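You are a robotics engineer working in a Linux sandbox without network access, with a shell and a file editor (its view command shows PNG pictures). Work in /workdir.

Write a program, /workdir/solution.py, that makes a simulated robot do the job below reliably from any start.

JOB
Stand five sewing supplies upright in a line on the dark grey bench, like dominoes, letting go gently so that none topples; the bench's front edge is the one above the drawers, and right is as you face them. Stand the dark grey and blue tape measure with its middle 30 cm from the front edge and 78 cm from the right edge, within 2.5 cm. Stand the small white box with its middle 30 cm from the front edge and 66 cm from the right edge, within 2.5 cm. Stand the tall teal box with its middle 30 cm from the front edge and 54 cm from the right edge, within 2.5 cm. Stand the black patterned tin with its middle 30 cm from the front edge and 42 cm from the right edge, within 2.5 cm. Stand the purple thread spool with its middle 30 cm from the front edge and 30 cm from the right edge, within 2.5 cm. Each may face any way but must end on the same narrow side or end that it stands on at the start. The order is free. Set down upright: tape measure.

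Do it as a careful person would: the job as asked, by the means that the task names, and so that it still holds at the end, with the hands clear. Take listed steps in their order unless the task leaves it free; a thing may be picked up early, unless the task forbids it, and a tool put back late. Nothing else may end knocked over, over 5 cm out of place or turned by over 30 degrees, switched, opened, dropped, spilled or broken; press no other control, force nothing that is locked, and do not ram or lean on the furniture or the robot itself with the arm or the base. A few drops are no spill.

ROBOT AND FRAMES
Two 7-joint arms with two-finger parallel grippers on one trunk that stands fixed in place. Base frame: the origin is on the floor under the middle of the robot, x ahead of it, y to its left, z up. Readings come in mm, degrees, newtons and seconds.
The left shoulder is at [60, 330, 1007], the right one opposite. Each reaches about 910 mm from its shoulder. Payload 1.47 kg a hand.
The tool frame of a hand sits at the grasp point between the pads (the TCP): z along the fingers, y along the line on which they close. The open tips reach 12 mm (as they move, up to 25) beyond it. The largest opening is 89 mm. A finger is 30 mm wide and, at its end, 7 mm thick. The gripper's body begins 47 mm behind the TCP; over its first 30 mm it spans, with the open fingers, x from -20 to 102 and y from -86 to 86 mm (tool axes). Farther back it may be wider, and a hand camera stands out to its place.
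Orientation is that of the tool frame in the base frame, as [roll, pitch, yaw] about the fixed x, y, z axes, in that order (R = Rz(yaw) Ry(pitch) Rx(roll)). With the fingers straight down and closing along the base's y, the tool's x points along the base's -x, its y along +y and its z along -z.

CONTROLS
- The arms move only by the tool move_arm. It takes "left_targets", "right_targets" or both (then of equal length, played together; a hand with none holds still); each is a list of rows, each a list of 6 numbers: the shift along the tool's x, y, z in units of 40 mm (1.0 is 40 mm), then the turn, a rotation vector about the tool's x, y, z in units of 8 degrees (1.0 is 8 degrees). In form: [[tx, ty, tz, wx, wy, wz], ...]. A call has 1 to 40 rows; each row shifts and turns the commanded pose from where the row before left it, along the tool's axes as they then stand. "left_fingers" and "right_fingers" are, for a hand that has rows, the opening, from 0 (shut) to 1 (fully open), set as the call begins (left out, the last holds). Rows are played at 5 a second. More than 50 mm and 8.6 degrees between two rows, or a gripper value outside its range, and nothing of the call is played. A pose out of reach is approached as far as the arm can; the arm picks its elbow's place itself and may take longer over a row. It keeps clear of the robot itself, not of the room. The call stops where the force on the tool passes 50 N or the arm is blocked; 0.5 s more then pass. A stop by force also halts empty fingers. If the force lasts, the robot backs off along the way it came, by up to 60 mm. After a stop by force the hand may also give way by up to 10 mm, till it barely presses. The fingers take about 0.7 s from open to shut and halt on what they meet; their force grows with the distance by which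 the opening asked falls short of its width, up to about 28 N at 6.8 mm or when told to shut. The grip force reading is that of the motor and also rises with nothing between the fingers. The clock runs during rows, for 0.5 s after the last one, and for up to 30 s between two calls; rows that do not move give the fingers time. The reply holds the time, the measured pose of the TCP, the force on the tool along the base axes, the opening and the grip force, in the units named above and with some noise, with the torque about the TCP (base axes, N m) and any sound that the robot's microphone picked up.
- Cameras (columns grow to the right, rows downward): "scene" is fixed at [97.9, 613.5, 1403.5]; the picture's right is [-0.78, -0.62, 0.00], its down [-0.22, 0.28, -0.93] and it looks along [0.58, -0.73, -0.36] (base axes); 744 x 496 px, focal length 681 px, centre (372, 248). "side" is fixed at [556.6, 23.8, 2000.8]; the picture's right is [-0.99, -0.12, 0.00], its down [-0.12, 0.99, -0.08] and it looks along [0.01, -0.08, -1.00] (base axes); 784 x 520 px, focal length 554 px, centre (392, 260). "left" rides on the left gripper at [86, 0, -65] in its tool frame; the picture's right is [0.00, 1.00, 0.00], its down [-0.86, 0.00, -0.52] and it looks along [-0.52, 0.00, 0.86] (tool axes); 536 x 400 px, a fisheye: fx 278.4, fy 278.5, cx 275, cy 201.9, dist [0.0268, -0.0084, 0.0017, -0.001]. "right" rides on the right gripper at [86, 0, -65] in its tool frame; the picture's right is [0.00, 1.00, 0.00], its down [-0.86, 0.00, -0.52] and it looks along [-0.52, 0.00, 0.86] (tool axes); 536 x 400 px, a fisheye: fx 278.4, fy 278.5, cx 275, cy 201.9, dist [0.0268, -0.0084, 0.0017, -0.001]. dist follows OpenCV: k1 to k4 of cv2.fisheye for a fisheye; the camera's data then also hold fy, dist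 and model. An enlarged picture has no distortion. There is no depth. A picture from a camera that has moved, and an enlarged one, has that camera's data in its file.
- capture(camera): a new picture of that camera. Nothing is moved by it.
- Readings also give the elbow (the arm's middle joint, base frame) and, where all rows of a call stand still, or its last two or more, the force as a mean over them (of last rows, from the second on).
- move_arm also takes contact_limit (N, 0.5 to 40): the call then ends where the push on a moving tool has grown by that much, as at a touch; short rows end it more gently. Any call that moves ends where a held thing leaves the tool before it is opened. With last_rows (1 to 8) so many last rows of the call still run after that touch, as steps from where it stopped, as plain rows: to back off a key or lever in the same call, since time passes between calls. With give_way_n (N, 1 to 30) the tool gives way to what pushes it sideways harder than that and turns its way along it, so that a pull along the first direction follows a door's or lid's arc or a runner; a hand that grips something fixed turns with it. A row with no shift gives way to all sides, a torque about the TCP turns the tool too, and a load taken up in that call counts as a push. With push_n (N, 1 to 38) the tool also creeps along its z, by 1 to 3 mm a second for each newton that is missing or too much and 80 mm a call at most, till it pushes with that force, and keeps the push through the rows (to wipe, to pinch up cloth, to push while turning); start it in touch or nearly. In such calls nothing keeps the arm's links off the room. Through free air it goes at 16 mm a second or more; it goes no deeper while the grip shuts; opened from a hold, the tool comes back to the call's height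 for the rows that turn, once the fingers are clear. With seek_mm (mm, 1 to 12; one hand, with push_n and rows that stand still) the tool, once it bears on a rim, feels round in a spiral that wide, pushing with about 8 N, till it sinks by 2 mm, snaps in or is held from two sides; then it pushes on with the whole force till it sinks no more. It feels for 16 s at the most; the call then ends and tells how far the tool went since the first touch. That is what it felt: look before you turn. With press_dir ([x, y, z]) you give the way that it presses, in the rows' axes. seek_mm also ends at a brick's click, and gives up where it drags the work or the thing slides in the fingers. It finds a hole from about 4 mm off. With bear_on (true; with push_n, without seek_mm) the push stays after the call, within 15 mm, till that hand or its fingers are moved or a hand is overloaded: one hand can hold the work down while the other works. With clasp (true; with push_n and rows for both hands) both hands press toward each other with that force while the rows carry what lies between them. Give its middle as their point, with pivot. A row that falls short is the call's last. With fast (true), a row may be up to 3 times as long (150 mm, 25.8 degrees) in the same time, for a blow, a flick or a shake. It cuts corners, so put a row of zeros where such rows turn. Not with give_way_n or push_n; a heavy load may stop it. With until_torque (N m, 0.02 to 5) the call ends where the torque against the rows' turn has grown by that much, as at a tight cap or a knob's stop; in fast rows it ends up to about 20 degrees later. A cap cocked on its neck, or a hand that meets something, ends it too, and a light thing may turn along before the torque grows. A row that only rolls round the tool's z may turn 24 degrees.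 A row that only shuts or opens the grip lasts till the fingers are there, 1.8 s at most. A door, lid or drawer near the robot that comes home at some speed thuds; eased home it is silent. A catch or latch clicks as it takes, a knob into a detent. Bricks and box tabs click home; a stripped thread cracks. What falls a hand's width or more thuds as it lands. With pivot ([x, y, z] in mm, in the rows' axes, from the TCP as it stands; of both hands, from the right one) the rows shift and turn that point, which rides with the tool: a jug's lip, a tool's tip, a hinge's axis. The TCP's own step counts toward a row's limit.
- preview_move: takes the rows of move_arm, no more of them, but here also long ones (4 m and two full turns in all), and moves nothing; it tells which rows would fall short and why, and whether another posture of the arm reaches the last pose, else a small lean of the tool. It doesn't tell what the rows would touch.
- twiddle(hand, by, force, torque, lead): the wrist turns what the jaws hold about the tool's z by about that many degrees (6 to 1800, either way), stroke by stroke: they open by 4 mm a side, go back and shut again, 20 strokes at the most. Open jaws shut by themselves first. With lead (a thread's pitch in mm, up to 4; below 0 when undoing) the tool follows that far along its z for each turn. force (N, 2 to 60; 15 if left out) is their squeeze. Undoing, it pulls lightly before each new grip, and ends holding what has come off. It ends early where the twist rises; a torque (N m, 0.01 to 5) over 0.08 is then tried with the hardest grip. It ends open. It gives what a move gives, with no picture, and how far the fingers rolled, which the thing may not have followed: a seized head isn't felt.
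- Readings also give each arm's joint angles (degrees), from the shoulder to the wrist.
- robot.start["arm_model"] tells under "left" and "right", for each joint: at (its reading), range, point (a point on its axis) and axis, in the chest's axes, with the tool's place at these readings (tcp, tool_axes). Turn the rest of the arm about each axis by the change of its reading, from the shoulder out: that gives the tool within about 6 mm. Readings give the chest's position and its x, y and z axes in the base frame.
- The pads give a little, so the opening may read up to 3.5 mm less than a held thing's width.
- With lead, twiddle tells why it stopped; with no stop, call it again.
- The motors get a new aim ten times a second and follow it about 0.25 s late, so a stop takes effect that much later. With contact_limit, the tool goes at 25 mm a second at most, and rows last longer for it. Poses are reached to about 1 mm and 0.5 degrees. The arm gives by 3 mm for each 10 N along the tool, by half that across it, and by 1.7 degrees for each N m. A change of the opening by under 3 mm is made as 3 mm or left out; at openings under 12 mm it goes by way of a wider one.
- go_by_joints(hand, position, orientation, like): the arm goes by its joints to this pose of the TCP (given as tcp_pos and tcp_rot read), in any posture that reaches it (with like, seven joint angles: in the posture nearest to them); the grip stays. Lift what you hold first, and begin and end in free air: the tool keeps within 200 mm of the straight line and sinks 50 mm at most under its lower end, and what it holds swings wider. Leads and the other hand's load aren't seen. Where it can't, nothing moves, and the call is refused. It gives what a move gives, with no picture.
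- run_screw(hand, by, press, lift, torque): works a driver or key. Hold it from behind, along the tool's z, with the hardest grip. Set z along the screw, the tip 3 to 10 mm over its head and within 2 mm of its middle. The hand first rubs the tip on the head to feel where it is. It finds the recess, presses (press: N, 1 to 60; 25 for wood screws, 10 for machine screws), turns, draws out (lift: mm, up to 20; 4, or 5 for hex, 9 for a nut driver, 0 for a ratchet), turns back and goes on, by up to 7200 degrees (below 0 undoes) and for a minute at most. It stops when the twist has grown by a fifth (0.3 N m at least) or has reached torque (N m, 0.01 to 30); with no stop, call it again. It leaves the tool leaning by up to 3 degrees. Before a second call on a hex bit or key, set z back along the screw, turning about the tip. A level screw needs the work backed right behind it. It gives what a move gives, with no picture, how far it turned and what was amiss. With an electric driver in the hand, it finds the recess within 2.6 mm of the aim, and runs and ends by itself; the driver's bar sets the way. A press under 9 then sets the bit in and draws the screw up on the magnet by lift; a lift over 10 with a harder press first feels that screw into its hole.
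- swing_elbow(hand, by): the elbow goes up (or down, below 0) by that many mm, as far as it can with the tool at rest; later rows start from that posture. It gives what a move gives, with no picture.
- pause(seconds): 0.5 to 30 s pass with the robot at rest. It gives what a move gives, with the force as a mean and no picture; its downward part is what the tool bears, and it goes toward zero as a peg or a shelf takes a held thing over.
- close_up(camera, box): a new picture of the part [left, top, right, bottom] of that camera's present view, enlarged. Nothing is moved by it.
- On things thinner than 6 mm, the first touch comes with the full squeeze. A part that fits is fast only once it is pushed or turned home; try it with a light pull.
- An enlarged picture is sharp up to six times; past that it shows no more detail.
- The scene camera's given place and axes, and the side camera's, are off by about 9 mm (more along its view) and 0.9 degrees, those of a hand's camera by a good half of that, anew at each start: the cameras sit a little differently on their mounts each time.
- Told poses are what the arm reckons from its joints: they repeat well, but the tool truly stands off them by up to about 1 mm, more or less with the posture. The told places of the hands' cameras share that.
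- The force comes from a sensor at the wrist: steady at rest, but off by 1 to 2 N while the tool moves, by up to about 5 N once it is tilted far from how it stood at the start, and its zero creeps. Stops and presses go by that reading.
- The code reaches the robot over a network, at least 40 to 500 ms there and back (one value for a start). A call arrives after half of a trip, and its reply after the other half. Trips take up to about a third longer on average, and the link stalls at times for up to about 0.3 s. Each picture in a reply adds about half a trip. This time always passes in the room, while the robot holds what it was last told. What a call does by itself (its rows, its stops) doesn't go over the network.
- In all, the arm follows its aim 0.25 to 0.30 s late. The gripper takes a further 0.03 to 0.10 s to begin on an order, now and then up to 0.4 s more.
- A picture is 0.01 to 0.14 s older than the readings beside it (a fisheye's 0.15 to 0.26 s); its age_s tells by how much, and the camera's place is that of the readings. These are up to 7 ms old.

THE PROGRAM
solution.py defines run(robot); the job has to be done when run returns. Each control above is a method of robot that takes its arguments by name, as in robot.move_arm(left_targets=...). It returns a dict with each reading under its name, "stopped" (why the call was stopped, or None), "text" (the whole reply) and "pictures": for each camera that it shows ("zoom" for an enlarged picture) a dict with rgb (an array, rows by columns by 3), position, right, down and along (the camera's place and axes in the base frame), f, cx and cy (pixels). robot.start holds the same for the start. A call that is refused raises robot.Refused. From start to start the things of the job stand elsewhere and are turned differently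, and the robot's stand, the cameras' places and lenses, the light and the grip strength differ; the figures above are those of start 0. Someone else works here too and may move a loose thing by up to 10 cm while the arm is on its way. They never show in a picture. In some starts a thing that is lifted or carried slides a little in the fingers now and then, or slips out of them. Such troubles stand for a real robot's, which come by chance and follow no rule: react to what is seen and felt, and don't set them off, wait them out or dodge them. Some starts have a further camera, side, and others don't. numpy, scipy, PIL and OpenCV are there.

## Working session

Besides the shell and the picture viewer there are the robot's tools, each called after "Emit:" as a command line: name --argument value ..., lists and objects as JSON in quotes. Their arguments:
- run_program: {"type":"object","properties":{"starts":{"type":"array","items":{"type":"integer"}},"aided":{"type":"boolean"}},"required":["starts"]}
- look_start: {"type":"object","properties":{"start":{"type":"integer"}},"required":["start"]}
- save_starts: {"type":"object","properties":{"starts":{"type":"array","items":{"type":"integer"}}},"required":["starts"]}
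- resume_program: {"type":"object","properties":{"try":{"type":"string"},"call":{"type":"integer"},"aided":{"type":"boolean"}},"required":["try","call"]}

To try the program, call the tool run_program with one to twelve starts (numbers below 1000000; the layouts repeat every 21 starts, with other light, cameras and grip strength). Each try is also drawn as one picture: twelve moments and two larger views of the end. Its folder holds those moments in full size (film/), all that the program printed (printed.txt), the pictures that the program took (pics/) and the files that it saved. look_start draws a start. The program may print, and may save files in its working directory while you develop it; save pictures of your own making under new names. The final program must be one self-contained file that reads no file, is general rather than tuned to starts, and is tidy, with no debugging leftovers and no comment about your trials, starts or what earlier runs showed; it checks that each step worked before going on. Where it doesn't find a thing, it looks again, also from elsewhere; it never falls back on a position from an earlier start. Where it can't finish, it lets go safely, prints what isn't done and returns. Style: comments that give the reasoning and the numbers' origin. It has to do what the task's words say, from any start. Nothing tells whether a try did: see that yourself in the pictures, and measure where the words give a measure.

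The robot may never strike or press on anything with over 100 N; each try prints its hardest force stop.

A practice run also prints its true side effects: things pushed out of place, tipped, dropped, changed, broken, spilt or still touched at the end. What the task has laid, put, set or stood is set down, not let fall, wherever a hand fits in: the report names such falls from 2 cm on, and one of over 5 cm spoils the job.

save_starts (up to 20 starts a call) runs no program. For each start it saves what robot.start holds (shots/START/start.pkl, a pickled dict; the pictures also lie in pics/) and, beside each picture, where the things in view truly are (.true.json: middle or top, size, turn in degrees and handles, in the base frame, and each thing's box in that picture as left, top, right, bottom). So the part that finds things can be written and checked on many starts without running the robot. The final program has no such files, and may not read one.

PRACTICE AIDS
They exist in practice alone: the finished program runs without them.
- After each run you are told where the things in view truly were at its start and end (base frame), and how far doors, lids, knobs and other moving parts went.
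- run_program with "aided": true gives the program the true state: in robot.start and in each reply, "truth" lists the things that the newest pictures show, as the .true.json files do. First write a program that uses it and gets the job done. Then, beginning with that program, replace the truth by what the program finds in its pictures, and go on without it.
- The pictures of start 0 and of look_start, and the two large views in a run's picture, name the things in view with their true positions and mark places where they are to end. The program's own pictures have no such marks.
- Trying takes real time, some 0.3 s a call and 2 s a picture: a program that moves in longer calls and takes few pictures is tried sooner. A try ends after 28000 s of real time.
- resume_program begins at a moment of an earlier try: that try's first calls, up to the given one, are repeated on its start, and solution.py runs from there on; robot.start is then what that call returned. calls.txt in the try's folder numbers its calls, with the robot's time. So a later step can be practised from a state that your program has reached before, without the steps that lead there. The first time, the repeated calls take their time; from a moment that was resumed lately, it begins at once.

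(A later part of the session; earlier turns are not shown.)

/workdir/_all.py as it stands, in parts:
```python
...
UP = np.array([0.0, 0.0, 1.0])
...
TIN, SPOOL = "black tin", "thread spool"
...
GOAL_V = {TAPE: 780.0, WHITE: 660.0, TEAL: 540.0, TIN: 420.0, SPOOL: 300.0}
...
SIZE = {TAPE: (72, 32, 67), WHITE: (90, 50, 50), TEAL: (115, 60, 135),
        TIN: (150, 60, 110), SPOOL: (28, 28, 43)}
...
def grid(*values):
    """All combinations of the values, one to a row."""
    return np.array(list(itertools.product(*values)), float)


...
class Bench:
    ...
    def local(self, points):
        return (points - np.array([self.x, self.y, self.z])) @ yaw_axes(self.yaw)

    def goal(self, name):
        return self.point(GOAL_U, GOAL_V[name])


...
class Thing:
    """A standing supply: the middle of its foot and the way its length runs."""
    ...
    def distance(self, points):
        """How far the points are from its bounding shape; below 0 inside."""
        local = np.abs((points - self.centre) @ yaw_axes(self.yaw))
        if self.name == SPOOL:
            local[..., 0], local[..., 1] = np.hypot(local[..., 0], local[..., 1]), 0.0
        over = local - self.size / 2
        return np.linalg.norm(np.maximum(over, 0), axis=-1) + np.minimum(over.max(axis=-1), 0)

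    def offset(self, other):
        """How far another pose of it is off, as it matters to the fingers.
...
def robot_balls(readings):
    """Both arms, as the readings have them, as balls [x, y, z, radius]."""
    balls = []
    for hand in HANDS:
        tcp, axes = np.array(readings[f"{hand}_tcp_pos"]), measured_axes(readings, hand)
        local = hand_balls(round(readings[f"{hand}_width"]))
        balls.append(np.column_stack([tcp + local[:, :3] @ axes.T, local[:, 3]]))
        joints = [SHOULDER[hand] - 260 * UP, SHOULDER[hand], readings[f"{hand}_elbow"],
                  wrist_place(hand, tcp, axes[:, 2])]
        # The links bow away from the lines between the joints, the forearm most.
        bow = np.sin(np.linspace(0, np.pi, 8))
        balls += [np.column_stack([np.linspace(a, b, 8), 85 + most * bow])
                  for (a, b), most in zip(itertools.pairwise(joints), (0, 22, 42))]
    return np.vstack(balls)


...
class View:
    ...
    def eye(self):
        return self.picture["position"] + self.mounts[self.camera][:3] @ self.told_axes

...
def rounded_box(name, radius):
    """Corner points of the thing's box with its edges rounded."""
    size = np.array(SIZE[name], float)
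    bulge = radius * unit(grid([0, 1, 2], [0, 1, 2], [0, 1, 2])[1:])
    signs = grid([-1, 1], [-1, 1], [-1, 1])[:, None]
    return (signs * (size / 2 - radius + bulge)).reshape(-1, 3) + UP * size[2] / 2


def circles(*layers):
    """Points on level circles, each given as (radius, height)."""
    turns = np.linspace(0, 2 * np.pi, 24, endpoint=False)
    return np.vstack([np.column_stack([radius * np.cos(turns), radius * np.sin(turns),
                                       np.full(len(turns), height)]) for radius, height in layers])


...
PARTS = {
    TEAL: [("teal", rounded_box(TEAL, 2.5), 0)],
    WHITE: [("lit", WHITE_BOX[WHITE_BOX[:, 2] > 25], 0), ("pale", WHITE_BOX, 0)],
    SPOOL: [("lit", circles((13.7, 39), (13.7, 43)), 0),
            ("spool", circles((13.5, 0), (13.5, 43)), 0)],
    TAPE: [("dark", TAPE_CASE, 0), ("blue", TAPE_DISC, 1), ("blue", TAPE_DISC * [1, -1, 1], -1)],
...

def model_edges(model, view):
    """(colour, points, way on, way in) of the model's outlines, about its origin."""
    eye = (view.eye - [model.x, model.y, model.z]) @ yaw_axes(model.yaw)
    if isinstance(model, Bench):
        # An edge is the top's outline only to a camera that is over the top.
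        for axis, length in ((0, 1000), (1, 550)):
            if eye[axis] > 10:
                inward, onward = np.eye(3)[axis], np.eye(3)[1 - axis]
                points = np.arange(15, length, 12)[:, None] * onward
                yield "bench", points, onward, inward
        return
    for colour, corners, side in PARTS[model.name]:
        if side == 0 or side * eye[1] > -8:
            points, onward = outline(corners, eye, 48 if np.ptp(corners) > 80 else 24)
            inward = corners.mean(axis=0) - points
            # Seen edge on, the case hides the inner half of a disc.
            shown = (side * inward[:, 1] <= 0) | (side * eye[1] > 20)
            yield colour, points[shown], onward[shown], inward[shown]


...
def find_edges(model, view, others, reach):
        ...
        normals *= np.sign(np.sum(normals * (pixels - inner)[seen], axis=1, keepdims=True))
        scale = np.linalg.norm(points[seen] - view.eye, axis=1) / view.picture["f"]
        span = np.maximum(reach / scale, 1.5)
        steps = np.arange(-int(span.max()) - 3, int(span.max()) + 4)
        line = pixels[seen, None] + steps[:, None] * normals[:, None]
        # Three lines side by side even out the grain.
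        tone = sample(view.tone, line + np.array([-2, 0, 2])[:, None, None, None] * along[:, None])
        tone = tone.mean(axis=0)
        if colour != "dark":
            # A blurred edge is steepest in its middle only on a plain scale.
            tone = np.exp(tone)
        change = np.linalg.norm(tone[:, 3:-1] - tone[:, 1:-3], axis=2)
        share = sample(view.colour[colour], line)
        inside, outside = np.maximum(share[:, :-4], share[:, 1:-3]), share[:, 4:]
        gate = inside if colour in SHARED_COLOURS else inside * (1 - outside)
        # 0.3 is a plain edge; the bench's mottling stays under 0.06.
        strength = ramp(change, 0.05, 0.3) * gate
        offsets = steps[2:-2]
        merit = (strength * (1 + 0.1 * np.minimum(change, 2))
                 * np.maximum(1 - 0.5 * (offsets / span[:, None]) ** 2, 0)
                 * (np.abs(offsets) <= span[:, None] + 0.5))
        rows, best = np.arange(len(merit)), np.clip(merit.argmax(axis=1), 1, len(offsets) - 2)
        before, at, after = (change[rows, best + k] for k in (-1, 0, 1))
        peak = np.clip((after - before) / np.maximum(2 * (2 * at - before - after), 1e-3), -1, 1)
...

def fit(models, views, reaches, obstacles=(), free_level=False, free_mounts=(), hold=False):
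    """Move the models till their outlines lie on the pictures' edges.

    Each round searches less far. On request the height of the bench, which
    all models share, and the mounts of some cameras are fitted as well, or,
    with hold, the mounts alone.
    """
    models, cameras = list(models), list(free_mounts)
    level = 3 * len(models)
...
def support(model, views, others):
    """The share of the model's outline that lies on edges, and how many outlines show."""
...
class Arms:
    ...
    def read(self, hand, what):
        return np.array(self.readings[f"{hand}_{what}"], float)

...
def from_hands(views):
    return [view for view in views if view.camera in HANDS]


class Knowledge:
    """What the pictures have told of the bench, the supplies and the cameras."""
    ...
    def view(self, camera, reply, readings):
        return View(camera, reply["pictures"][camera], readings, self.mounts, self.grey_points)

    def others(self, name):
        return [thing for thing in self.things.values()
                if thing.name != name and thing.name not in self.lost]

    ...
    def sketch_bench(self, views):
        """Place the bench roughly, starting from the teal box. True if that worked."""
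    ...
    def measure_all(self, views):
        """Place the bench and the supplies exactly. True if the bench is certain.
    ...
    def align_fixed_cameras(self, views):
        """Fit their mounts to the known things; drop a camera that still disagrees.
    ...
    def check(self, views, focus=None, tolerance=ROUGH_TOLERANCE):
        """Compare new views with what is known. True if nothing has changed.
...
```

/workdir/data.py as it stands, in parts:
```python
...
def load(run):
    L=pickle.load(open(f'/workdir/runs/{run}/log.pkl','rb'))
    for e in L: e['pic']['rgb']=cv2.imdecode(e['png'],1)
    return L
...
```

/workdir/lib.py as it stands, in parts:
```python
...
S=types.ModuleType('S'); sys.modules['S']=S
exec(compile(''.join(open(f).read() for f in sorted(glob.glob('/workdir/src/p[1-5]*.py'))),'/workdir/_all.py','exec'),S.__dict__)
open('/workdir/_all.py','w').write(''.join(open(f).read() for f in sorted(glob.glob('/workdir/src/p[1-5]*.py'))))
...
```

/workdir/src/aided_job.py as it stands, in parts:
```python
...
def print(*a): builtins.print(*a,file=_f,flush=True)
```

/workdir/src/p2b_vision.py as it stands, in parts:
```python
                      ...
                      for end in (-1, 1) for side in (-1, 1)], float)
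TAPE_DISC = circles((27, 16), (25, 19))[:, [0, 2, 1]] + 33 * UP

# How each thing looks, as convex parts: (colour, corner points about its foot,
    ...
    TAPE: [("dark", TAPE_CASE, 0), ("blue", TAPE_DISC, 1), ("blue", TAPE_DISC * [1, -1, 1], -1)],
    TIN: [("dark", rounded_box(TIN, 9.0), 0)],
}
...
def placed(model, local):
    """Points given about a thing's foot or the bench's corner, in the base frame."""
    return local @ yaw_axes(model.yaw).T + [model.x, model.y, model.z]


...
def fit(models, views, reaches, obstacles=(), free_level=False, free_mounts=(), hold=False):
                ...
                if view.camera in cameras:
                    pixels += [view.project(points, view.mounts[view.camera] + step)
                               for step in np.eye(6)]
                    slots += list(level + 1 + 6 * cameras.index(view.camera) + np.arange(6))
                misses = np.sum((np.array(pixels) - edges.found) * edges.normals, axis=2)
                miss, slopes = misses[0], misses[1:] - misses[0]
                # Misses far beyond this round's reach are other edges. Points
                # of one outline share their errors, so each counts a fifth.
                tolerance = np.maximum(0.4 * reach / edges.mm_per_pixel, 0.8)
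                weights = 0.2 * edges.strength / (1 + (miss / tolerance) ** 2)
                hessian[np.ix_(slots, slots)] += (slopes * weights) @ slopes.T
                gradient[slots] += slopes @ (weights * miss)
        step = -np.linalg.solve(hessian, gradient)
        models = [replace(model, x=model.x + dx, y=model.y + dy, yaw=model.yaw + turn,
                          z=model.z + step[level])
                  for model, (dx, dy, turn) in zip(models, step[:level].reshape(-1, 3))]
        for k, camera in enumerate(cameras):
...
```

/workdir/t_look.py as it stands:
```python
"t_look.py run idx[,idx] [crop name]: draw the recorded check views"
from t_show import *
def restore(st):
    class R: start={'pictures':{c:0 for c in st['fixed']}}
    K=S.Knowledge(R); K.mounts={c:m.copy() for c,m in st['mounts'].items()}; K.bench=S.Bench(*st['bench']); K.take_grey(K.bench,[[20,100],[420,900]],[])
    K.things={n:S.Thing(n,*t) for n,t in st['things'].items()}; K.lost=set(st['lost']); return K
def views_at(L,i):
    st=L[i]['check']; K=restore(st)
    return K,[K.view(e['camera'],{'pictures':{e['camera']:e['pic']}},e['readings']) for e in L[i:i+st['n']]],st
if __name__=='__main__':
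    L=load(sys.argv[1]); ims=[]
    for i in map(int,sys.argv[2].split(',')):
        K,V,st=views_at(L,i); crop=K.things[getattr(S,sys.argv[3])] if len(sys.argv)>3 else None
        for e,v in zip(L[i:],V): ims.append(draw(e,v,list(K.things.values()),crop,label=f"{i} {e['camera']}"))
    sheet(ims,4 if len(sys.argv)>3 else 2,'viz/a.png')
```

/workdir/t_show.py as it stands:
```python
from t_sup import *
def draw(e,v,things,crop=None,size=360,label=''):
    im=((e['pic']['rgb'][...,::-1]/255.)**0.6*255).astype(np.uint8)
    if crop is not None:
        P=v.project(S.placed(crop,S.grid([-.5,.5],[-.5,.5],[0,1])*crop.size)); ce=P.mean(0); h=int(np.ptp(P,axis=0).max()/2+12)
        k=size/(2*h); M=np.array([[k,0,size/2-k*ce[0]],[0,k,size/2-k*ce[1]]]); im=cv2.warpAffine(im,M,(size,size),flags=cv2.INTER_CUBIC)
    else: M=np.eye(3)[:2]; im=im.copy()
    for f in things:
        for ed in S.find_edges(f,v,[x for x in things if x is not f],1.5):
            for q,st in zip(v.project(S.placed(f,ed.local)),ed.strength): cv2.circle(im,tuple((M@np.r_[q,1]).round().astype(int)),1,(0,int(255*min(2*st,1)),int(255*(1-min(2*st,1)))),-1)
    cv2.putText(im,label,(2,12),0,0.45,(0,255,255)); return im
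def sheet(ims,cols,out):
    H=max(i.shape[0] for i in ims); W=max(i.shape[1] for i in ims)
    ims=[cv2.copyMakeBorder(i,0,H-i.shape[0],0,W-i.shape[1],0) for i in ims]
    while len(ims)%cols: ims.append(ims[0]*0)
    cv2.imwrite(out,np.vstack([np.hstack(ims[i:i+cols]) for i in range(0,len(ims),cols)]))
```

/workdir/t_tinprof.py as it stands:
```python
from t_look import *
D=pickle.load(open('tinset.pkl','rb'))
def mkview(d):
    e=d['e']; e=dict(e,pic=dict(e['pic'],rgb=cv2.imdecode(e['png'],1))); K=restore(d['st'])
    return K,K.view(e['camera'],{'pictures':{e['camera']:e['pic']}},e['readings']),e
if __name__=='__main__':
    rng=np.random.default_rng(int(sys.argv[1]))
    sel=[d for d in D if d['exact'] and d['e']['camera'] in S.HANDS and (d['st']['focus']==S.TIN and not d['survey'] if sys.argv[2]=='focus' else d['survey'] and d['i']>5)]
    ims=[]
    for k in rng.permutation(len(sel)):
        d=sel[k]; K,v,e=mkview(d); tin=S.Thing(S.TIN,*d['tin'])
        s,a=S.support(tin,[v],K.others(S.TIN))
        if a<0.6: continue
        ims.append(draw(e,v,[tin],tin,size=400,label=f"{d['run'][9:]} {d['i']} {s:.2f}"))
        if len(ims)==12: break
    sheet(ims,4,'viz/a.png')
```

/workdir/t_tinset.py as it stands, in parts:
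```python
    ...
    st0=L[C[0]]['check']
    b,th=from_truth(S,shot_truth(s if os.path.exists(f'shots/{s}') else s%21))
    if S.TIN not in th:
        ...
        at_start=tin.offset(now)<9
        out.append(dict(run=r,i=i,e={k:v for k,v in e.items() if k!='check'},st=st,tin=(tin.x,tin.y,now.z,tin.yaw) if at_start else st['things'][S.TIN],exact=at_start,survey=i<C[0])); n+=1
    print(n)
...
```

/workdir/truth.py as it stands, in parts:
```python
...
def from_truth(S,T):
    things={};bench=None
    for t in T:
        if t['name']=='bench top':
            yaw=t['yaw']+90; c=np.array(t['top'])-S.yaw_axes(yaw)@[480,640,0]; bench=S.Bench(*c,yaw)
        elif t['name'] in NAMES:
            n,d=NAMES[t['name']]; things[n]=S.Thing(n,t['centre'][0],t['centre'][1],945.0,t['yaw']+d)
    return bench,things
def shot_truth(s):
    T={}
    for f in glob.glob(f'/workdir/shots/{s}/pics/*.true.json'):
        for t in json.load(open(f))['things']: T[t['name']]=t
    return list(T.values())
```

```bash
cd /workdir && cp -r src src_v2 && cat > t_tinvar.py <<'E'
from t_tinprof import *
import collections
def variant(inset,z,cut,pol=True,corner=3.):
    L,T,H=S.SIZE[S.TIN]
    S.PARTS[S.TIN]=[("dark",S.rounded_box(S.TIN,9.),0)] if cut>0 else []
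    S.CUT=cut
    if inset is not None:
        c=S.circles((corner,z)); S.PARTS[S.TIN].append(("sheen",(c[None]+S.grid([-1,1],[-1,1],[0])[:,None]*[L/2-inset-corner,T/2-inset-corner,0]).reshape(-1,3),0))
    S.POL=pol
src=open('_all.py').read()
a=src.index('def model_edges'); b=src.index('def fit(')
new=src[a:b].replace("(side * eye[1] > 20)\n","(side * eye[1] > 20)\n            if model.name==TIN and colour=='dark': shown&=points[:,2]<CUT\n")
new=new.replace('if colour != "dark":','if colour not in("dark","sheen"):').replace('view.colour[colour]','view.colour["dark" if colour=="sheen" else colour]')
new=new.replace("        # 0.3 is a plain","        if colour=='sheen': gate=share[:,4:]*((tone[:,1:-3]-tone[:,3:-1]).sum(axis=2)>0 if POL else 1)\n        # 0.3 is a plain")
exec(new,S.__dict__)
rng=np.random.default_rng(0)
sel=[d for d in D if d['exact'] and (d['st']['focus']==S.TIN or d['survey'] and d['i']>3)]
sel=[sel[k] for k in rng.permutation(len(sel))[:520]]
V=[]
for d in sel:
    K,v,e=mkview(d); tin=S.Thing(S.TIN,*d['tin']); o=K.others(S.TIN)
    S.CUT=200
    if S.support(tin,[v],o)[1]<0.3: continue
    v.colour={'dark':v.colour['dark']}; v.rgb=v.rgb[...,:1].astype(np.uint8); v.picture={k:x for k,x in v.picture.items() if k!='rgb'}
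    p=S.replace(tin,x=tin.x+rng.normal(0,1.5),y=tin.y+rng.normal(0,1.5),yaw=tin.yaw+rng.normal(0,1))
    W=[]
    for _ in range(2):
        dd=rng.uniform(12,100); an=rng.uniform(0,6.28); W.append(S.replace(tin,x=tin.x+dd*np.cos(an),y=tin.y+dd*np.sin(an),yaw=tin.yaw+rng.normal(0,5)))
    V.append((d,v,tin,o,p,W))
print(len(V))
for args in eval(sys.argv[1]):
    variant(*args); R=collections.defaultdict(list)
    for d,v,tin,o,p,W in V:
        kind='fixed' if v.camera not in S.HANDS else 'survey' if d['survey'] else 'focus'
        f,=S.fit([p],[v],(6,4,3,2,2),o); s,a=S.support(f,[v],o)
        if a<0.3: continue
        ws=[]
        for w in W:
            w,=S.fit([w],[v],(6,4,3,2,2),o); x,wa=S.support(w,[v],o)
            ws.append(x if tin.offset(w)>7 and wa>0.3 else np.nan)
        R[kind].append((s,tin.offset(f),np.hypot(f.x-tin.x,f.y-tin.y),a,*ws))
    print(args)
    for k,r in sorted(R.items()):
        r=np.array(r); print('  ',k,len(r),'right',np.percentile(r[:,0],[0,2,10,50]).round(2),'wrong',np.nanpercentile(r[:,4:],[50,90,98,100]).round(2),'offset',np.percentile(r[:,1],[50,90,98]).round(1),'dist',np.percentile(r[:,2],[50,90,98]).round(1),'amt',np.median(r[:,3]).round(1))
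E
time python t_tinvar.py "[(None,0,200),(7,108,200),(7,108,100),(7,108,0),(7,108,100,False),(6,108,100),(8,108,100),(7,110,100),(6,106,100)]"
```

```text
Still running in the background as job /tmp/bash_jobs.1000/a1522560fbab (pid 6101).
```

```bash
sleep 20; cat /tmp/bash_jobs.1000/a1522560fbab/stdout /tmp/bash_jobs.1000/a1522560fbab/stderr; top -bn1 | head -12; free -m
```

```text
bash: line 156:  6105 Killed                     python t_tinvar.py "[(None,0,200),(7,108,200),(7,108,100),(7,108,0),(7,108,100,False),(6,108,100),(8,108,100),(7,110,100),(6,106,100)]"

real	17m6.327s
user	0m18.570s
sys	4m43.732s
top - 11:47:22 up  4:10,  0 users,  load average: 2.86, 3.34, 2.36
Tasks: 81 total, 1 running, 79 sleep, 0 d-sleep, 0 stopped, 1 zombie
%Cpu(s):  0.0 us,  0.0 sy,  0.0 ni,100.0 id,  0.0 wa,  0.0 hi,  0.0 si,  0.0 st 
MiB Mem :   3984.7 total,   3832.5 free,    248.8 used,     55.0 buff/cache     
MiB Swap:      0.0 total,      0.0 free,      0.0 used.   3735.9 avail Mem 

  PID USER      PR  NI    VIRT    RES    SHR S  %CPU  %MEM     TIME+ COMMAND
    1 root      10 -10   65524  13424   9960 S   0.0   0.3   1:16.00 process_a+
    2 root      20   0       0      0      0 S   0.0   0.0   0:00.00 kthreadd
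    3 root      20   0       0      0      0 S   0.0   0.0   0:00.00 pool_work+
    4 root       0 -20       0      0      0 I   0.0   0.0   0:00.00 kworker/R+
    5 root       0 -20       0      0      0 I   0.0   0.0   0:00.00 kworker/R+
               total        used        free      shared  buff/cache   available
Mem:            3984         248        3832          13          55        3735
Swap:              0           0           0
```

```bash
cd /workdir && ls -la tinset.pkl && rm tinset.pkl && sed -i "s/e={k:v for k,v in e.items() if k!='check'},/cam=e['camera'],/" t_tinset.py && python t_tinset.py | tail -1 && cat > t_tinprof.py <<'E'
from t_look import *
import functools
D=pickle.load(open('tinset.pkl','rb'))
@functools.lru_cache(1)
def log(r): return pickle.load(open(f'runs/{r}/log.pkl','rb'))
def mkview(d):
    e=log(d['run'])[d['i']]; e=dict(e,pic=dict(e['pic'],rgb=cv2.imdecode(e['png'],1))); K=restore(d['st'])
    return K,K.view(e['camera'],{'pictures':{e['camera']:e['pic']}},e['readings']),e
E
python - <<'E'
s=open('/workdir/t_tinvar.py').read()
a=s.index('rng=np.random')
s=s[:a]+'''rng=np.random.default_rng(0); cv2.setNumThreads(1)
sel=[d for d in D if d['exact'] and (d['st']['focus']==S.TIN and not d['survey'] or d['survey'] and d['i']>3 and rng.random()<0.4)]
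VAR=eval(sys.argv[1]); R=collections.defaultdict(list)
for d in sel:
    K,v,e=mkview(d); tin=S.Thing(S.TIN,*d['tin']); o=K.others(S.TIN)
    variant(None,0,200)
    if S.support(tin,[v],o)[1]<0.3: continue
    p=S.replace(tin,x=tin.x+rng.normal(0,1.5),y=tin.y+rng.normal(0,1.5),yaw=tin.yaw+rng.normal(0,1))
    W=[]
    for _ in range(2):
        dd=rng.uniform(12,100); an=rng.uniform(0,6.28); W.append(S.replace(tin,x=tin.x+dd*np.cos(an),y=tin.y+dd*np.sin(an),yaw=tin.yaw+rng.normal(0,5)))
    for args in VAR:
        variant(*args)
        kind='fixed' if v.camera not in S.HANDS else 'survey' if d['survey'] else 'focus'
        f,=S.fit([p],[v],(6,4,3,2,2),o); s,a=S.support(f,[v],o)
        if a<0.3: continue
        ws=[]
        for w in W:
            w,=S.fit([w],[v],(6,4,3,2,2),o); x,wa=S.support(w,[v],o)
            ws.append(x if tin.offset(w)>7 and wa>0.3 else np.nan)
        R[args,kind].append((s,tin.offset(f),np.hypot(f.x-tin.x,f.y-tin.y),a,*ws))
for args in VAR:
    print(args)
    for k in ('fixed','survey','focus'):
        r=np.array(R[args,k]); print('  ',k,len(r),'right',np.percentile(r[:,0],[0,2,10,50]).round(2),'wrong',np.nanpercentile(r[:,4:],[50,90,98,100]).round(2),'offset',np.percentile(r[:,1],[50,90,98]).round(1),'dist',np.percentile(r[:,2],[50,90,98]).round(1),'amt',np.median(r[:,3]).round(1))
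'''
open('/workdir/t_tinvar.py','w').write(s)
E
export OMP_NUM_THREADS=1 OPENBLAS_NUM_THREADS=1
(timeout 500 python t_tinvar.py "[(None,0,200),(7,108,200),(7,108,100),(7,108,0)]" > o1.txt 2>&1 &) ; sleep 3; time timeout 500 python t_tinvar.py "[(7,108,100,False),(6,108,100),(8,108,100),(7,110,100)]" > o2.txt 2>&1; sleep 5; cat o1.txt o2.txt
```

```text
-rw-r--r-- 1 agent agent 1682139095 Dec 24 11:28 tinset.pkl
4391
(None, 0, 200)
   fixed 206 right [0.27 0.69 0.88 0.98] wrong [0.28 0.55 0.78 1.  ] offset [2.9 5.  7. ] dist [1.8 3.2 5.5] amt 0.7
   survey 134 right [0.37 0.48 0.61 0.82] wrong [0.29 0.51 0.7  0.95] offset [2.2 5.6 7.5] dist [2.1 4.8 6.2] amt 0.7
   focus 227 right [0.23 0.46 0.63 0.78] wrong [0.25 0.47 0.58 0.79] offset [1.6 3.1 6.9] dist [1.6 5.  6.1] amt 1.0
(7, 108, 200)
   fixed 207 right [0.15 0.53 0.66 0.83] wrong [0.23 0.52 0.66 0.76] offset [2.4 4.9 7.3] dist [1.5 3.1 4.3] amt 1.3
   survey 134 right [0.59 0.65 0.74 0.87] wrong [0.19 0.47 0.58 0.9 ] offset [2.2 4.8 6.2] dist [2.1 4.4 7.3] amt 1.5
   focus 227 right [0.12 0.57 0.65 0.82] wrong [0.18 0.38 0.55 0.61] offset [1.4 2.7 3.7] dist [1.2 2.1 3.1] amt 2.0
(7, 108, 100)
   fixed 207 right [0.21 0.53 0.66 0.83] wrong [0.23 0.52 0.72 0.81] offset [2.7 4.5 6.9] dist [1.9 3.8 5.1] amt 1.4
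   survey 134 right [0.51 0.7  0.8  0.93] wrong [0.21 0.48 0.68 0.93] offset [2.1 4.4 6.1] dist [1.9 4.7 7.4] amt 1.3
   focus 227 right [0.03 0.53 0.6  0.88] wrong [0.15 0.41 0.58 0.72] offset [2.4 4.9 8.6] dist [1.6 2.9 4. ] amt 1.0
(7, 108, 0)
   fixed 177 right [0.04 0.39 0.51 0.69] wrong [0.26 0.53 0.7  0.75] offset [ 3.8 11.  18. ] dist [ 3.7 11.1 17.8] amt 0.7
   survey 127 right [0.58 0.64 0.78 0.98] wrong [0.14 0.47 0.69 0.99] offset [2.5 4.5 6. ] dist [2.5 6.7 8.1] amt 0.8
   focus 227 right [0.03 0.53 0.6  0.88] wrong [0.17 0.44 0.61 0.69] offset [2.4 4.9 8.6] dist [1.6 2.9 4. ] amt 1.0
(7, 108, 100, False)
   fixed 207 right [0.26 0.74 0.88 0.97] wrong [0.28 0.58 0.82 0.99] offset [2.6 4.2 6. ] dist [1.9 3.9 5.4] amt 1.3
   survey 134 right [0.62 0.7  0.82 0.95] wrong [0.26 0.5  0.68 0.93] offset [2.8 4.9 6.3] dist [2.1 4.6 7.3] amt 1.3
   focus 227 right [0.05 0.64 0.75 0.93] wrong [0.19 0.47 0.64 0.75] offset [3.  5.  6.9] dist [1.9 3.5 4.2] amt 1.0
(6, 108, 100)
   fixed 207 right [0.25 0.54 0.65 0.86] wrong [0.24 0.53 0.72 0.8 ] offset [2.4 4.7 7.1] dist [1.7 3.6 5. ] amt 1.4
   survey 134 right [0.46 0.61 0.76 0.9 ] wrong [0.21 0.5  0.64 0.89] offset [ 2.2  6.  11.1] dist [2.1 5.2 6.6] amt 1.3
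   focus 227 right [0.12 0.5  0.59 0.78] wrong [0.15 0.42 0.56 0.68] offset [2.4 4.5 7.9] dist [2.1 3.5 4.5] amt 1.0
(8, 108, 100)
   fixed 207 right [0.07 0.53 0.66 0.84] wrong [0.23 0.52 0.72 0.83] offset [3.  4.7 6.7] dist [1.9 3.7 5. ] amt 1.3
   survey 134 right [0.5  0.65 0.75 0.92] wrong [0.2  0.49 0.63 0.87] offset [2.1 4.1 5.6] dist [1.8 4.5 7.7] amt 1.3
   focus 227 right [0.02 0.55 0.61 0.91] wrong [0.15 0.39 0.62 0.83] offset [1.5 6.4 8.9] dist [1.5 3.  3.9] amt 1.0
(7, 110, 100)
   fixed 207 right [0.25 0.55 0.64 0.82] wrong [0.24 0.5  0.72 0.81] offset [2.7 4.9 7.6] dist [1.6 3.3 5. ] amt 1.3
   survey 134 right [0.48 0.64 0.72 0.91] wrong [0.21 0.48 0.66 0.87] offset [2.7 5.1 6.7] dist [2.3 4.9 7.3] amt 1.3
   focus 227 right [0.05 0.5  0.58 0.82] wrong [0.15 0.42 0.56 0.72] offset [2.4 4.2 8.1] dist [1.8 3.2 3.9] amt 1.0
real	1m39.464s
user	1m37.308s
sys	0m1.278s
```

```bash
cd /workdir && python - <<'E'
s=open('/workdir/t_tinvar.py').read()
s=s.replace("def variant(inset,z,cut,pol=True,corner=3.):","def variant(inset,z,cut,pol=True,m1=0,m2=0,r=9.,corner=3.):\n    S.MINR={'dark':m1,'sheen':m2}")
s=s.replace("S.rounded_box(S.TIN,9.)","S.rounded_box(S.TIN,r)")
s=s.replace("exec(new,","new=new.replace('np.maximum(reach / scale, 1.5)','np.maximum(max(reach,MINR[colour]) / scale, 1.5)')\nexec(new,")
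s=s.replace("    if S.support(tin,[v],o)[1]<0.3: continue\n","    s,a=S.support(tin,[v],o)\n    if a<0.3 or s<0.3 and S.support(S.fit([tin],[v],(6,4,3,2,2),o)[0],[v],o)[0]<0.38: continue\n")
open('/workdir/t_tinvar.py','w').write(s)
E
export OMP_NUM_THREADS=1 OPENBLAS_NUM_THREADS=1
(timeout 550 python t_tinvar.py "[(None,0,200),(7,108,200,True,0,3),(7,108,200,True,0,4),(7,108,200,False,0,3),(7,108,200,False,0,0),(7,108,200,True,3,3)]" > o1.txt 2>&1 &) ; sleep 3; time timeout 550 python t_tinvar.py "[(None,0,200,True,3),(None,0,200,True,4,0,12.),(7,108,100,True,0,3),(7,108,100,False,0,3),(7,108,200,False,3,3),(7,108,200,False,2.5,2.5,11.)]" > o2.txt 2>&1; sleep 15; cat o1.txt o2.txt
```

```text
(None, 0, 200)
   fixed 205 right [0.3  0.7  0.89 0.98] wrong [0.28 0.57 0.86 1.  ] offset [2.7 5.  7. ] dist [1.7 3.2 5.6] amt 0.7
   survey 133 right [0.47 0.48 0.59 0.8 ] wrong [0.27 0.53 0.67 0.9 ] offset [2.3 6.2 7.7] dist [2.2 4.8 6.7] amt 0.7
   focus 226 right [0.43 0.47 0.62 0.78] wrong [0.25 0.46 0.6  0.71] offset [1.5 2.9 6.7] dist [1.5 5.1 6.3] amt 1.0
(7, 108, 200, True, 0, 3)
   fixed 207 right [0.16 0.54 0.72 0.88] wrong [0.24 0.54 0.71 0.99] offset [2.5 5.2 7.3] dist [1.5 3.  4.6] amt 1.3
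   survey 134 right [0.61 0.69 0.76 0.88] wrong [0.2  0.51 0.66 0.83] offset [2.2 4.4 5.7] dist [2.  4.4 7.4] amt 1.5
   focus 226 right [0.5  0.62 0.7  0.84] wrong [0.19 0.43 0.55 0.69] offset [1.4 2.7 3.9] dist [1.2 2.1 3.1] amt 2.0
(7, 108, 200, True, 0, 4)
   fixed 207 right [0.18 0.65 0.76 0.89] wrong [0.26 0.58 0.73 0.98] offset [2.5 5.4 8. ] dist [1.6 3.1 4.6] amt 1.3
   survey 134 right [0.62 0.69 0.77 0.88] wrong [0.2  0.54 0.71 0.83] offset [2.2 4.5 6.2] dist [2.  4.4 7.4] amt 1.5
   focus 226 right [0.57 0.64 0.72 0.85] wrong [0.21 0.48 0.59 0.77] offset [1.4 2.7 3.8] dist [1.2 2.1 3.1] amt 2.0
(7, 108, 200, False, 0, 3)
   fixed 207 right [0.17 0.76 0.88 0.97] wrong [0.33 0.64 0.85 1.  ] offset [2.4 4.  6.6] dist [1.6 3.4 4.4] amt 1.3
   survey 134 right [0.61 0.72 0.77 0.87] wrong [0.25 0.52 0.66 0.71] offset [2.7 4.7 6.3] dist [2.3 4.4 7.4] amt 1.5
   focus 226 right [0.6  0.67 0.73 0.85] wrong [0.23 0.49 0.6  0.7 ] offset [1.7 3.2 4.4] dist [1.3 2.5 3.6] amt 2.0
(7, 108, 200, False, 0, 0)
   fixed 207 right [0.17 0.72 0.86 0.96] wrong [0.31 0.61 0.83 1.  ] offset [2.4 4.1 6.5] dist [1.6 3.4 4.5] amt 1.3
   survey 134 right [0.6  0.7  0.76 0.87] wrong [0.23 0.49 0.63 0.71] offset [2.8 4.6 6.2] dist [2.2 4.4 7.4] amt 1.5
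   focus 226 right [0.54 0.64 0.69 0.82] wrong [0.21 0.44 0.55 0.7 ] offset [1.6 3.2 4.3] dist [1.3 2.5 3.6] amt 2.0
(7, 108, 200, True, 3, 3)
   fixed 207 right [0.16 0.54 0.73 0.88] wrong [0.26 0.58 0.78 0.99] offset [2.5 5.  7.4] dist [1.5 3.1 4.6] amt 1.3
   survey 134 right [0.69 0.75 0.83 0.93] wrong [0.21 0.56 0.71 0.87] offset [2.2 4.4 5.8] dist [1.9 4.3 7.4] amt 1.5
   focus 226 right [0.63 0.71 0.77 0.91] wrong [0.22 0.46 0.62 0.71] offset [1.3 2.6 3.8] dist [1.1 2.1 3.1] amt 2.0
(None, 0, 200, True, 3)
   fixed 205 right [0.3  0.8  0.89 0.99] wrong [0.3  0.63 0.95 1.  ] offset [2.7 5.1 6.9] dist [1.7 3.2 5.5] amt 0.7
   survey 133 right [0.5  0.62 0.72 0.9 ] wrong [0.3  0.56 0.71 0.95] offset [2.4 6.3 7.8] dist [2.3 4.8 6.7] amt 0.7
   focus 226 right [0.5  0.68 0.78 0.89] wrong [0.3  0.52 0.66 0.82] offset [1.5 2.9 6.5] dist [1.6 5.2 6.2] amt 1.0
(None, 0, 200, True, 4, 0, 12.0)
   fixed 206 right [0.32 0.84 0.96 1.  ] wrong [0.33 0.65 0.97 1.  ] offset [1.3 3.3 5.8] dist [1.2 2.8 4.4] amt 0.7
   survey 133 right [0.58 0.67 0.82 0.96] wrong [0.31 0.61 0.81 1.  ] offset [1.7 5.6 7.7] dist [1.5 4.1 6. ] amt 0.7
   focus 226 right [0.71 0.81 0.88 0.96] wrong [0.32 0.61 0.74 0.89] offset [1.1 2.6 6.6] dist [1.3 4.4 5.5] amt 1.0
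(7, 108, 100, True, 0, 3)
   fixed 207 right [0.26 0.54 0.71 0.89] wrong [0.26 0.54 0.76 0.99] offset [2.7 4.7 7. ] dist [1.7 3.5 5.5] amt 1.4
   survey 134 right [0.45 0.67 0.8  0.95] wrong [0.2  0.5  0.63 0.8 ] offset [2.1 4.4 6.1] dist [1.9 4.8 7.5] amt 1.3
   focus 226 right [0.5  0.64 0.7  0.93] wrong [0.18 0.5  0.64 0.86] offset [2.4 5.  8.8] dist [1.6 2.9 4.6] amt 1.0
(7, 108, 100, False, 0, 3)
   fixed 207 right [0.26 0.81 0.9  0.98] wrong [0.31 0.64 0.84 1.  ] offset [2.6 4.2 5.9] dist [2.  3.8 5.2] amt 1.3
   survey 134 right [0.57 0.7  0.84 0.96] wrong [0.27 0.53 0.69 0.8 ] offset [2.7 4.7 6. ] dist [2.1 4.5 7.4] amt 1.3
   focus 226 right [0.57 0.77 0.83 0.97] wrong [0.22 0.54 0.68 0.92] offset [2.9 5.1 6.8] dist [2.  3.5 4.8] amt 1.0
(7, 108, 200, False, 3, 3)
   fixed 207 right [0.17 0.78 0.9  0.97] wrong [0.33 0.66 0.89 1.  ] offset [2.4 4.  6.5] dist [1.6 3.4 4.4] amt 1.3
   survey 134 right [0.69 0.81 0.85 0.94] wrong [0.27 0.55 0.72 0.76] offset [2.7 4.7 6.2] dist [2.2 4.3 7.4] amt 1.5
   focus 226 right [0.69 0.76 0.82 0.92] wrong [0.26 0.54 0.65 0.77] offset [1.6 3.2 4.3] dist [1.3 2.5 3.6] amt 2.0
(7, 108, 200, False, 2.5, 2.5, 11.0)
   fixed 207 right [0.17 0.78 0.87 0.97] wrong [0.31 0.63 0.84 1.  ] offset [1.5 2.9 5.7] dist [1.1 2.9 3.8] amt 1.3
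   survey 134 right [0.65 0.77 0.82 0.93] wrong [0.25 0.53 0.68 0.76] offset [2.4 4.5 6. ] dist [2.  3.9 7.2] amt 1.5
   focus 226 right [0.72 0.78 0.83 0.92] wrong [0.24 0.51 0.63 0.73] offset [1.3 2.9 4.1] dist [1.1 2.1 3. ] amt 2.0
real	2m9.275s
user	2m5.217s
sys	0m1.683s
```

```bash
cd /workdir && export OMP_NUM_THREADS=1 OPENBLAS_NUM_THREADS=1
(timeout 550 python t_tinvar.py "[(None,0,200,True,0,0,12.),(None,0,200,True,0,0,14.),(None,0,200,True,3,0,12.),(None,0,200,True,3,0,14.),(7,108,200,True,3,3,12.),(8,108,200,True,3,3,12.),(9,108,200,True,3,3,12.)]" > o1.txt 2>&1 &) ; sleep 3; time timeout 550 python t_tinvar.py "[(7,108,200,False,3,3,12.),(8,108,200,False,3,3,12.),(9,108,200,False,3,3,12.),(8,108,200,False,3,3,14.),(8,108,200,False,0,0,12.),(9,109,200,False,3,3,13.)]" > o2.txt 2>&1; sleep 15; cat o1.txt o2.txt
```

```text
(None, 0, 200, True, 0, 0, 12.0)
   fixed 206 right [0.3  0.75 0.92 0.99] wrong [0.28 0.56 0.84 1.  ] offset [1.3 3.4 5.9] dist [1.2 2.9 4.5] amt 0.7
   survey 134 right [0.49 0.54 0.63 0.89] wrong [0.27 0.53 0.65 0.91] offset [1.7 5.7 8.2] dist [1.5 4.2 6. ] amt 0.7
   focus 226 right [0.5  0.65 0.75 0.89] wrong [0.25 0.48 0.62 0.76] offset [1.1 2.6 6.6] dist [1.2 4.4 5.5] amt 1.0
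(None, 0, 200, True, 0, 0, 14.0)
   fixed 207 right [0.3  0.77 0.93 0.99] wrong [0.29 0.58 0.78 1.  ] offset [2.3 4.1 6.1] dist [2.  3.8 4.6] amt 0.7
   survey 134 right [0.42 0.59 0.67 0.92] wrong [0.27 0.55 0.7  0.93] offset [1.6 5.1 6.6] dist [1.5 3.8 4.8] amt 0.7
   focus 226 right [0.61 0.7  0.79 0.91] wrong [0.25 0.46 0.61 0.77] offset [1.4 2.7 6.4] dist [1.9 4.1 5.2] amt 1.0
(None, 0, 200, True, 3, 0, 12.0)
   fixed 206 right [0.3  0.79 0.92 1.  ] wrong [0.31 0.61 0.95 1.  ] offset [1.3 3.4 6. ] dist [1.2 2.9 4.4] amt 0.7
   survey 134 right [0.53 0.66 0.77 0.94] wrong [0.29 0.57 0.72 0.92] offset [1.7 5.7 8.1] dist [1.4 4.1 6. ] amt 0.7
   focus 226 right [0.56 0.76 0.83 0.94] wrong [0.3  0.55 0.67 0.88] offset [1.1 2.6 6.6] dist [1.2 4.3 5.5] amt 1.0
(None, 0, 200, True, 3, 0, 14.0)
   fixed 207 right [0.31 0.81 0.94 1.  ] wrong [0.31 0.63 0.82 1.  ] offset [2.3 4.  6.1] dist [2.  3.8 4.6] amt 0.7
   survey 134 right [0.59 0.67 0.79 0.96] wrong [0.29 0.59 0.83 0.99] offset [1.7 5.1 6.6] dist [1.5 3.7 4.8] amt 0.7
   focus 226 right [0.7  0.79 0.87 0.95] wrong [0.29 0.56 0.68 0.82] offset [1.4 2.8 6.4] dist [1.9 4.  5.2] amt 1.0
(7, 108, 200, True, 3, 3, 12.0)
   fixed 207 right [0.17 0.54 0.73 0.89] wrong [0.26 0.56 0.73 0.96] offset [1.4 3.3 5.4] dist [1.3 2.9 3.7] amt 1.3
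   survey 134 right [0.7  0.76 0.83 0.96] wrong [0.21 0.53 0.69 0.9 ] offset [1.9 4.4 6.1] dist [1.8 3.9 7. ] amt 1.5
   focus 226 right [0.66 0.74 0.79 0.93] wrong [0.23 0.49 0.64 0.79] offset [1.1 2.  2.9] dist [1.  1.9 2.8] amt 2.0
(8, 108, 200, True, 3, 3, 12.0)
   fixed 207 right [0.16 0.53 0.72 0.88] wrong [0.26 0.56 0.76 0.97] offset [1.6 3.4 5.4] dist [1.5 3.  4.1] amt 1.3
   survey 134 right [0.72 0.76 0.85 0.96] wrong [0.2  0.53 0.68 0.91] offset [2.1 3.6 4.5] dist [1.7 3.6 6.9] amt 1.5
   focus 226 right [0.68 0.73 0.78 0.93] wrong [0.22 0.48 0.64 0.74] offset [1.  1.8 2.6] dist [1.1 1.8 2.4] amt 2.0
(9, 108, 200, True, 3, 3, 12.0)
   fixed 207 right [0.17 0.53 0.69 0.86] wrong [0.25 0.54 0.71 0.98] offset [1.6 3.5 5.9] dist [1.5 3.2 4.2] amt 1.3
   survey 134 right [0.69 0.72 0.81 0.93] wrong [0.21 0.51 0.68 0.79] offset [1.7 3.8 5.1] dist [1.8 3.4 7.3] amt 1.5
   focus 226 right [0.67 0.7  0.76 0.92] wrong [0.22 0.48 0.63 0.71] offset [1.1 1.9 2.5] dist [1.  1.9 2.4] amt 2.0
(7, 108, 200, False, 3, 3, 12.0)
   fixed 207 right [0.17 0.8  0.91 0.98] wrong [0.33 0.65 0.86 1.  ] offset [1.4 2.7 5.3] dist [1.2 2.8 4.1] amt 1.3
   survey 134 right [0.76 0.79 0.88 0.97] wrong [0.28 0.55 0.73 0.88] offset [2.2 4.5 6.2] dist [2.  3.8 7. ] amt 1.5
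   focus 226 right [0.77 0.81 0.87 0.95] wrong [0.26 0.55 0.66 0.79] offset [1.3 2.6 4.2] dist [1.1 2.1 3.1] amt 2.0
(8, 108, 200, False, 3, 3, 12.0)
   fixed 207 right [0.17 0.79 0.91 0.98] wrong [0.33 0.66 0.83 1.  ] offset [1.5 3.  6. ] dist [1.4 2.8 4.2] amt 1.3
   survey 134 right [0.73 0.81 0.89 0.97] wrong [0.27 0.55 0.71 0.8 ] offset [2.4 3.9 4.9] dist [1.7 3.5 6.9] amt 1.5
   focus 226 right [0.75 0.78 0.84 0.94] wrong [0.26 0.52 0.66 0.82] offset [1.1 2.1 3.8] dist [1.1 1.9 2.7] amt 2.0
(9, 108, 200, False, 3, 3, 12.0)
   fixed 207 right [0.18 0.76 0.89 0.97] wrong [0.34 0.65 0.82 1.  ] offset [1.5 3.4 5.3] dist [1.4 3.2 4.2] amt 1.3
   survey 134 right [0.69 0.81 0.87 0.95] wrong [0.27 0.53 0.69 0.8 ] offset [1.6 3.6 5. ] dist [1.6 3.3 7.2] amt 1.5
   focus 226 right [0.7  0.77 0.81 0.93] wrong [0.25 0.51 0.66 0.75] offset [1.2 2.  3.2] dist [1.1 2.  2.6] amt 2.0
(8, 108, 200, False, 3, 3, 14.0)
   fixed 207 right [0.18 0.81 0.91 0.98] wrong [0.33 0.66 0.8  0.97] offset [2.2 3.9 5.2] dist [2.  3.7 5. ] amt 1.3
   survey 134 right [0.71 0.79 0.9  0.97] wrong [0.27 0.56 0.71 0.83] offset [2.1 3.9 4.9] dist [1.8 3.5 6.6] amt 1.5
   focus 226 right [0.77 0.79 0.84 0.94] wrong [0.25 0.53 0.67 0.83] offset [1.1 2.1 3.8] dist [1.2 2.2 3. ] amt 2.0
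(8, 108, 200, False, 0, 0, 12.0)
   fixed 207 right [0.17 0.78 0.87 0.97] wrong [0.3  0.59 0.78 1.  ] offset [1.5 3.  5.9] dist [1.4 2.9 4.2] amt 1.3
   survey 134 right [0.6  0.69 0.79 0.91] wrong [0.23 0.49 0.65 0.72] offset [2.4 3.9 4.9] dist [1.7 3.5 6.9] amt 1.5
   focus 226 right [0.63 0.69 0.76 0.9 ] wrong [0.21 0.45 0.58 0.71] offset [1.1 2.1 3.9] dist [1.1 1.9 3. ] amt 2.0
(9, 109, 200, False, 3, 3, 13.0)
   fixed 207 right [0.17 0.78 0.88 0.97] wrong [0.32 0.62 0.8  0.95] offset [1.7 3.6 5.9] dist [1.6 3.4 3.9] amt 1.3
   survey 134 right [0.7  0.8  0.88 0.96] wrong [0.29 0.53 0.69 0.82] offset [1.6 3.7 5.2] dist [1.5 3.1 7.4] amt 1.5
   focus 226 right [0.71 0.77 0.82 0.94] wrong [0.26 0.52 0.66 0.78] offset [1.2 2.1 3.1] dist [1.2 2.  2.9] amt 2.0
real	2m31.332s
user	2m28.619s
sys	0m1.581s
```

```bash
cd /workdir && python - <<'E'
p='src/p2b_vision.py'; s=open(p).read()
old='''TAPE_DISC = circles((27, 16), (25, 19))[:, [0, 2, 1]] + 33 * UP
'''
new=old+'''# The tin is as grey as the bench, and from above its round edges all but melt
# into it. Its flat top shines, though, and that ends 8 mm inside of them.
TIN_TOP = (grid([-1, 1], [-1, 1], [0])[:, None] * [64, 19, 0] + circles((3, 108))).reshape(-1, 3)
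'''
assert old in s; s=s.replace(old,new)
old='''    TIN: [("dark", rounded_box(TIN, 9.0), 0)],'''
new='''    TIN: [("dark", rounded_box(TIN, 12.0), 0), ("dark", TIN_TOP, 0)],'''
assert old in s; s=s.replace(old,new)
open(p,'w').write(s)
E
cat > t_replay.py <<'E'
"""t_replay.py mode part/parts [patch code]: replay dev logs. mode: same | moved | survey ; SRC=src_v2 for old"""
import os,sys
os.environ['OMP_NUM_THREADS']=os.environ['OPENBLAS_NUM_THREADS']='1'
from t_look import *
import collections
cv2.setNumThreads(1)
code=''.join(open(f).read() for f in sorted(glob.glob(os.environ.get('SRC','src')+'/p[1-5]*.py')))
for a,b in eval(os.environ.get('PATCH','[]')): assert a in code,a; code=code.replace(a,b)
exec(compile(code,'code','exec'),S.__dict__)
mode=sys.argv[1]; part,parts=map(int,sys.argv[2].split('/')); only=sys.argv[3:] and getattr(S,sys.argv[3])
runs=[p.split('/')[1] for p in sorted(glob.glob('runs/0[1-9][0-9]_*/log.pkl'))][part::parts]
def start_truth(r):
    s=int(r.split('start')[1]); b,th=from_truth(S,shot_truth(s if os.path.exists(f'shots/{s}') else s%21))
    b2,th2=from_truth(S,shot_truth(s%21+21)) if s%21<19 else (None,{})
    return b or b2,{**th2,**th}
def groups(L):
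    i=0
    while i<len(L):
        if 'check' in L[i]: yield i; i+=L[i]['check']['n']
        else: i+=1
C=collections.Counter(); E=collections.defaultdict(list)
for r in runs:
    L=load(r); G=list(groups(L)); rng=np.random.default_rng(int(r.split('start')[1]))
    if not G: continue
    if mode=='survey':
        class R: start={'pictures':{e['camera']:0 for e in L[:G[0]]}}
        K=S.Knowledge(R); mk=lambda e:K.view(e['camera'],{'pictures':{e['camera']:e['pic']}},e['readings'])
        V=[mk(e) for e in L[:G[0]] if e['tag'] in('start','first')]
        ok=K.sketch_bench(V); V+=[mk(e) for e in L[:G[0]] if e['tag']=='survey']
        ok=ok and K.measure_all(V); K.align_fixed_cameras(V); b,th=start_truth(r)
        row={n:th[n].offset(K.things[n]) if n not in K.lost else 99 for n in th}
        for n,x in row.items(): E[n].append(x)
        E['goal u'].append(np.mean([b.local(K.bench.goal(n))[0]-300 for n in S.SIZE])); E['goal v'].append(abs(np.mean([b.local(K.bench.goal(n))[1]-S.GOAL_V[n] for n in S.SIZE])))
        E['tin share'].append(S.support(K.things[S.TIN],S.from_hands(V),K.others(S.TIN))[0]); E['z'].append(K.bench.z-945)
        if not ok or max(row.values())>4 or len(K.fixed_cameras)<len(K.mounts)-2: print(r,ok,K.fixed_cameras,{n:round(x,1) for n,x in row.items()},flush=True)
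        continue
    for k,i in enumerate(G):
        st=L[i]['check']; focus=st['focus']; tol=st['tolerance']
        if only and focus!=only or k+1==len(G) and mode=='moved': continue
        K,V,st=views_at(L,i); after={n:S.Thing(n,*t) for n,t in L[G[min(k+1,len(G)-1)]]['check']['things'].items()}
        kind={None:'all',2.5:'high',0.0:'put'}.get(tol,'low' if L[i]['readings'][L[i]['camera']+'_tcp_pos'][2]>945+S.SIZE[focus][2]+30 else 'grip') if tol==6.0 else {None:'all',2.5:'high',0.0:'put'}[tol]
        if kind=='grip': after=dict(K.things)
        if mode=='moved':
            if not focus or L[G[k+1]]['check']['lost']: continue
            t=after[focus]
            for _ in range(100):
                d=rng.uniform(8,25) if kind=='put' else rng.uniform(12,100); an=rng.uniform(0,6.28) if kind!='put' else np.radians(t.yaw+rng.choice([0,180]))
                w=S.replace(t,x=t.x+d*np.cos(an),y=t.y+d*np.sin(an),yaw=t.yaw+rng.normal(0,1 if kind=='put' else 5))
                P=S.placed(w,S.grid(np.linspace(-.5,.5,7),[-.5,0,.5],[.2])*w.size)
                if all(o.distance(P).min()>3 for o in K.others(focus)): break
            K.things[focus]=w
        t0=time.time(); ok=K.check(V,focus,*([] if tol is None else [tol])); E['time'].append(time.time()-t0)
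        errs={x:np.linalg.norm(after[x].foot-K.things[x].foot) for x in after if x not in K.lost}
        bad={x:round(e,1) for x,e in errs.items() if e>(6 if kind=='put' else 12)}
        res='lost' if K.lost else 'bad' if bad else 'good' if ok or kind=='put' or mode=='moved' else 'changed'
        C[kind,res]+=1
        if focus==S.TIN and mode=='same': E['tin '+kind].append(S.support(K.things[focus],S.from_hands(V),K.others(focus))[0])
        if kind=='put' and not K.lost: E['put '+focus].append(errs[focus])
        if res!='good' and os.environ.get('V'): print(r,i,kind,focus,res,round(d) if mode=='moved' else '',K.lost,bad,flush=True)
print(sorted(C.items()))
for n,x in sorted(E.items()): print(n,len(x),np.percentile(x,[0,10,50,90,100]).round(2))
E
(SRC=src_v2 timeout 570 python t_replay.py survey 0/2 > o1.txt 2>&1 &); time timeout 570 python t_replay.py survey 0/2 > o2.txt 2>&1; sleep 3; cat o1.txt o2.txt
```

```text
011_start119 True ['scene', 'side'] {'tape measure': np.float64(1.5), 'white box': np.float64(0.3), 'teal box': np.float64(0.6), 'black tin': np.float64(6.1), 'thread spool': np.float64(0.8)}
011_start125 True ['scene', 'side'] {'tape measure': np.float64(0.4), 'white box': np.float64(0.8), 'teal box': np.float64(0.9), 'black tin': np.float64(5.8), 'thread spool': np.float64(1.9)}
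015_start226 True ['scene', 'side'] {'tape measure': np.float64(1.2), 'white box': np.float64(0.8), 'teal box': np.float64(0.9), 'black tin': np.float64(6.7), 'thread spool': np.float64(2.8)}
[]
black tin 35 [0.05 0.43 1.01 2.39 6.74]
goal u 35 [3.48 4.96 5.82 6.44 7.34]
goal v 35 [0.03 0.1  1.04 2.36 2.6 ]
tape measure 35 [0.18 0.4  0.76 1.47 2.34]
teal box 35 [0.1  0.22 0.58 1.04 1.43]
thread spool 35 [0.22 0.39 1.17 2.39 2.95]
tin share 35 [0.63 0.74 0.79 0.83 0.89]
white box 35 [0.24 0.28 0.54 1.07 1.65]
z 35 [-3.52 -1.22  1.13  1.8   3.86]
[]
black tin 35 [0.35 0.38 0.99 1.66 2.48]
goal u 35 [3.42 4.98 5.79 6.49 7.39]
goal v 35 [0.   0.01 1.07 2.29 2.58]
tape measure 35 [0.14 0.41 0.73 1.47 2.49]
teal box 35 [0.11 0.2  0.54 1.06 1.56]
thread spool 35 [0.23 0.34 1.18 2.32 2.93]
tin share 35 [0.82 0.84 0.88 0.92 0.95]
white box 35 [0.17 0.23 0.53 1.07 1.53]
z 35 [-3.27 -1.15  0.35  1.43  3.49]
real	6m33.009s
user	6m28.361s
sys	0m0.645s
```

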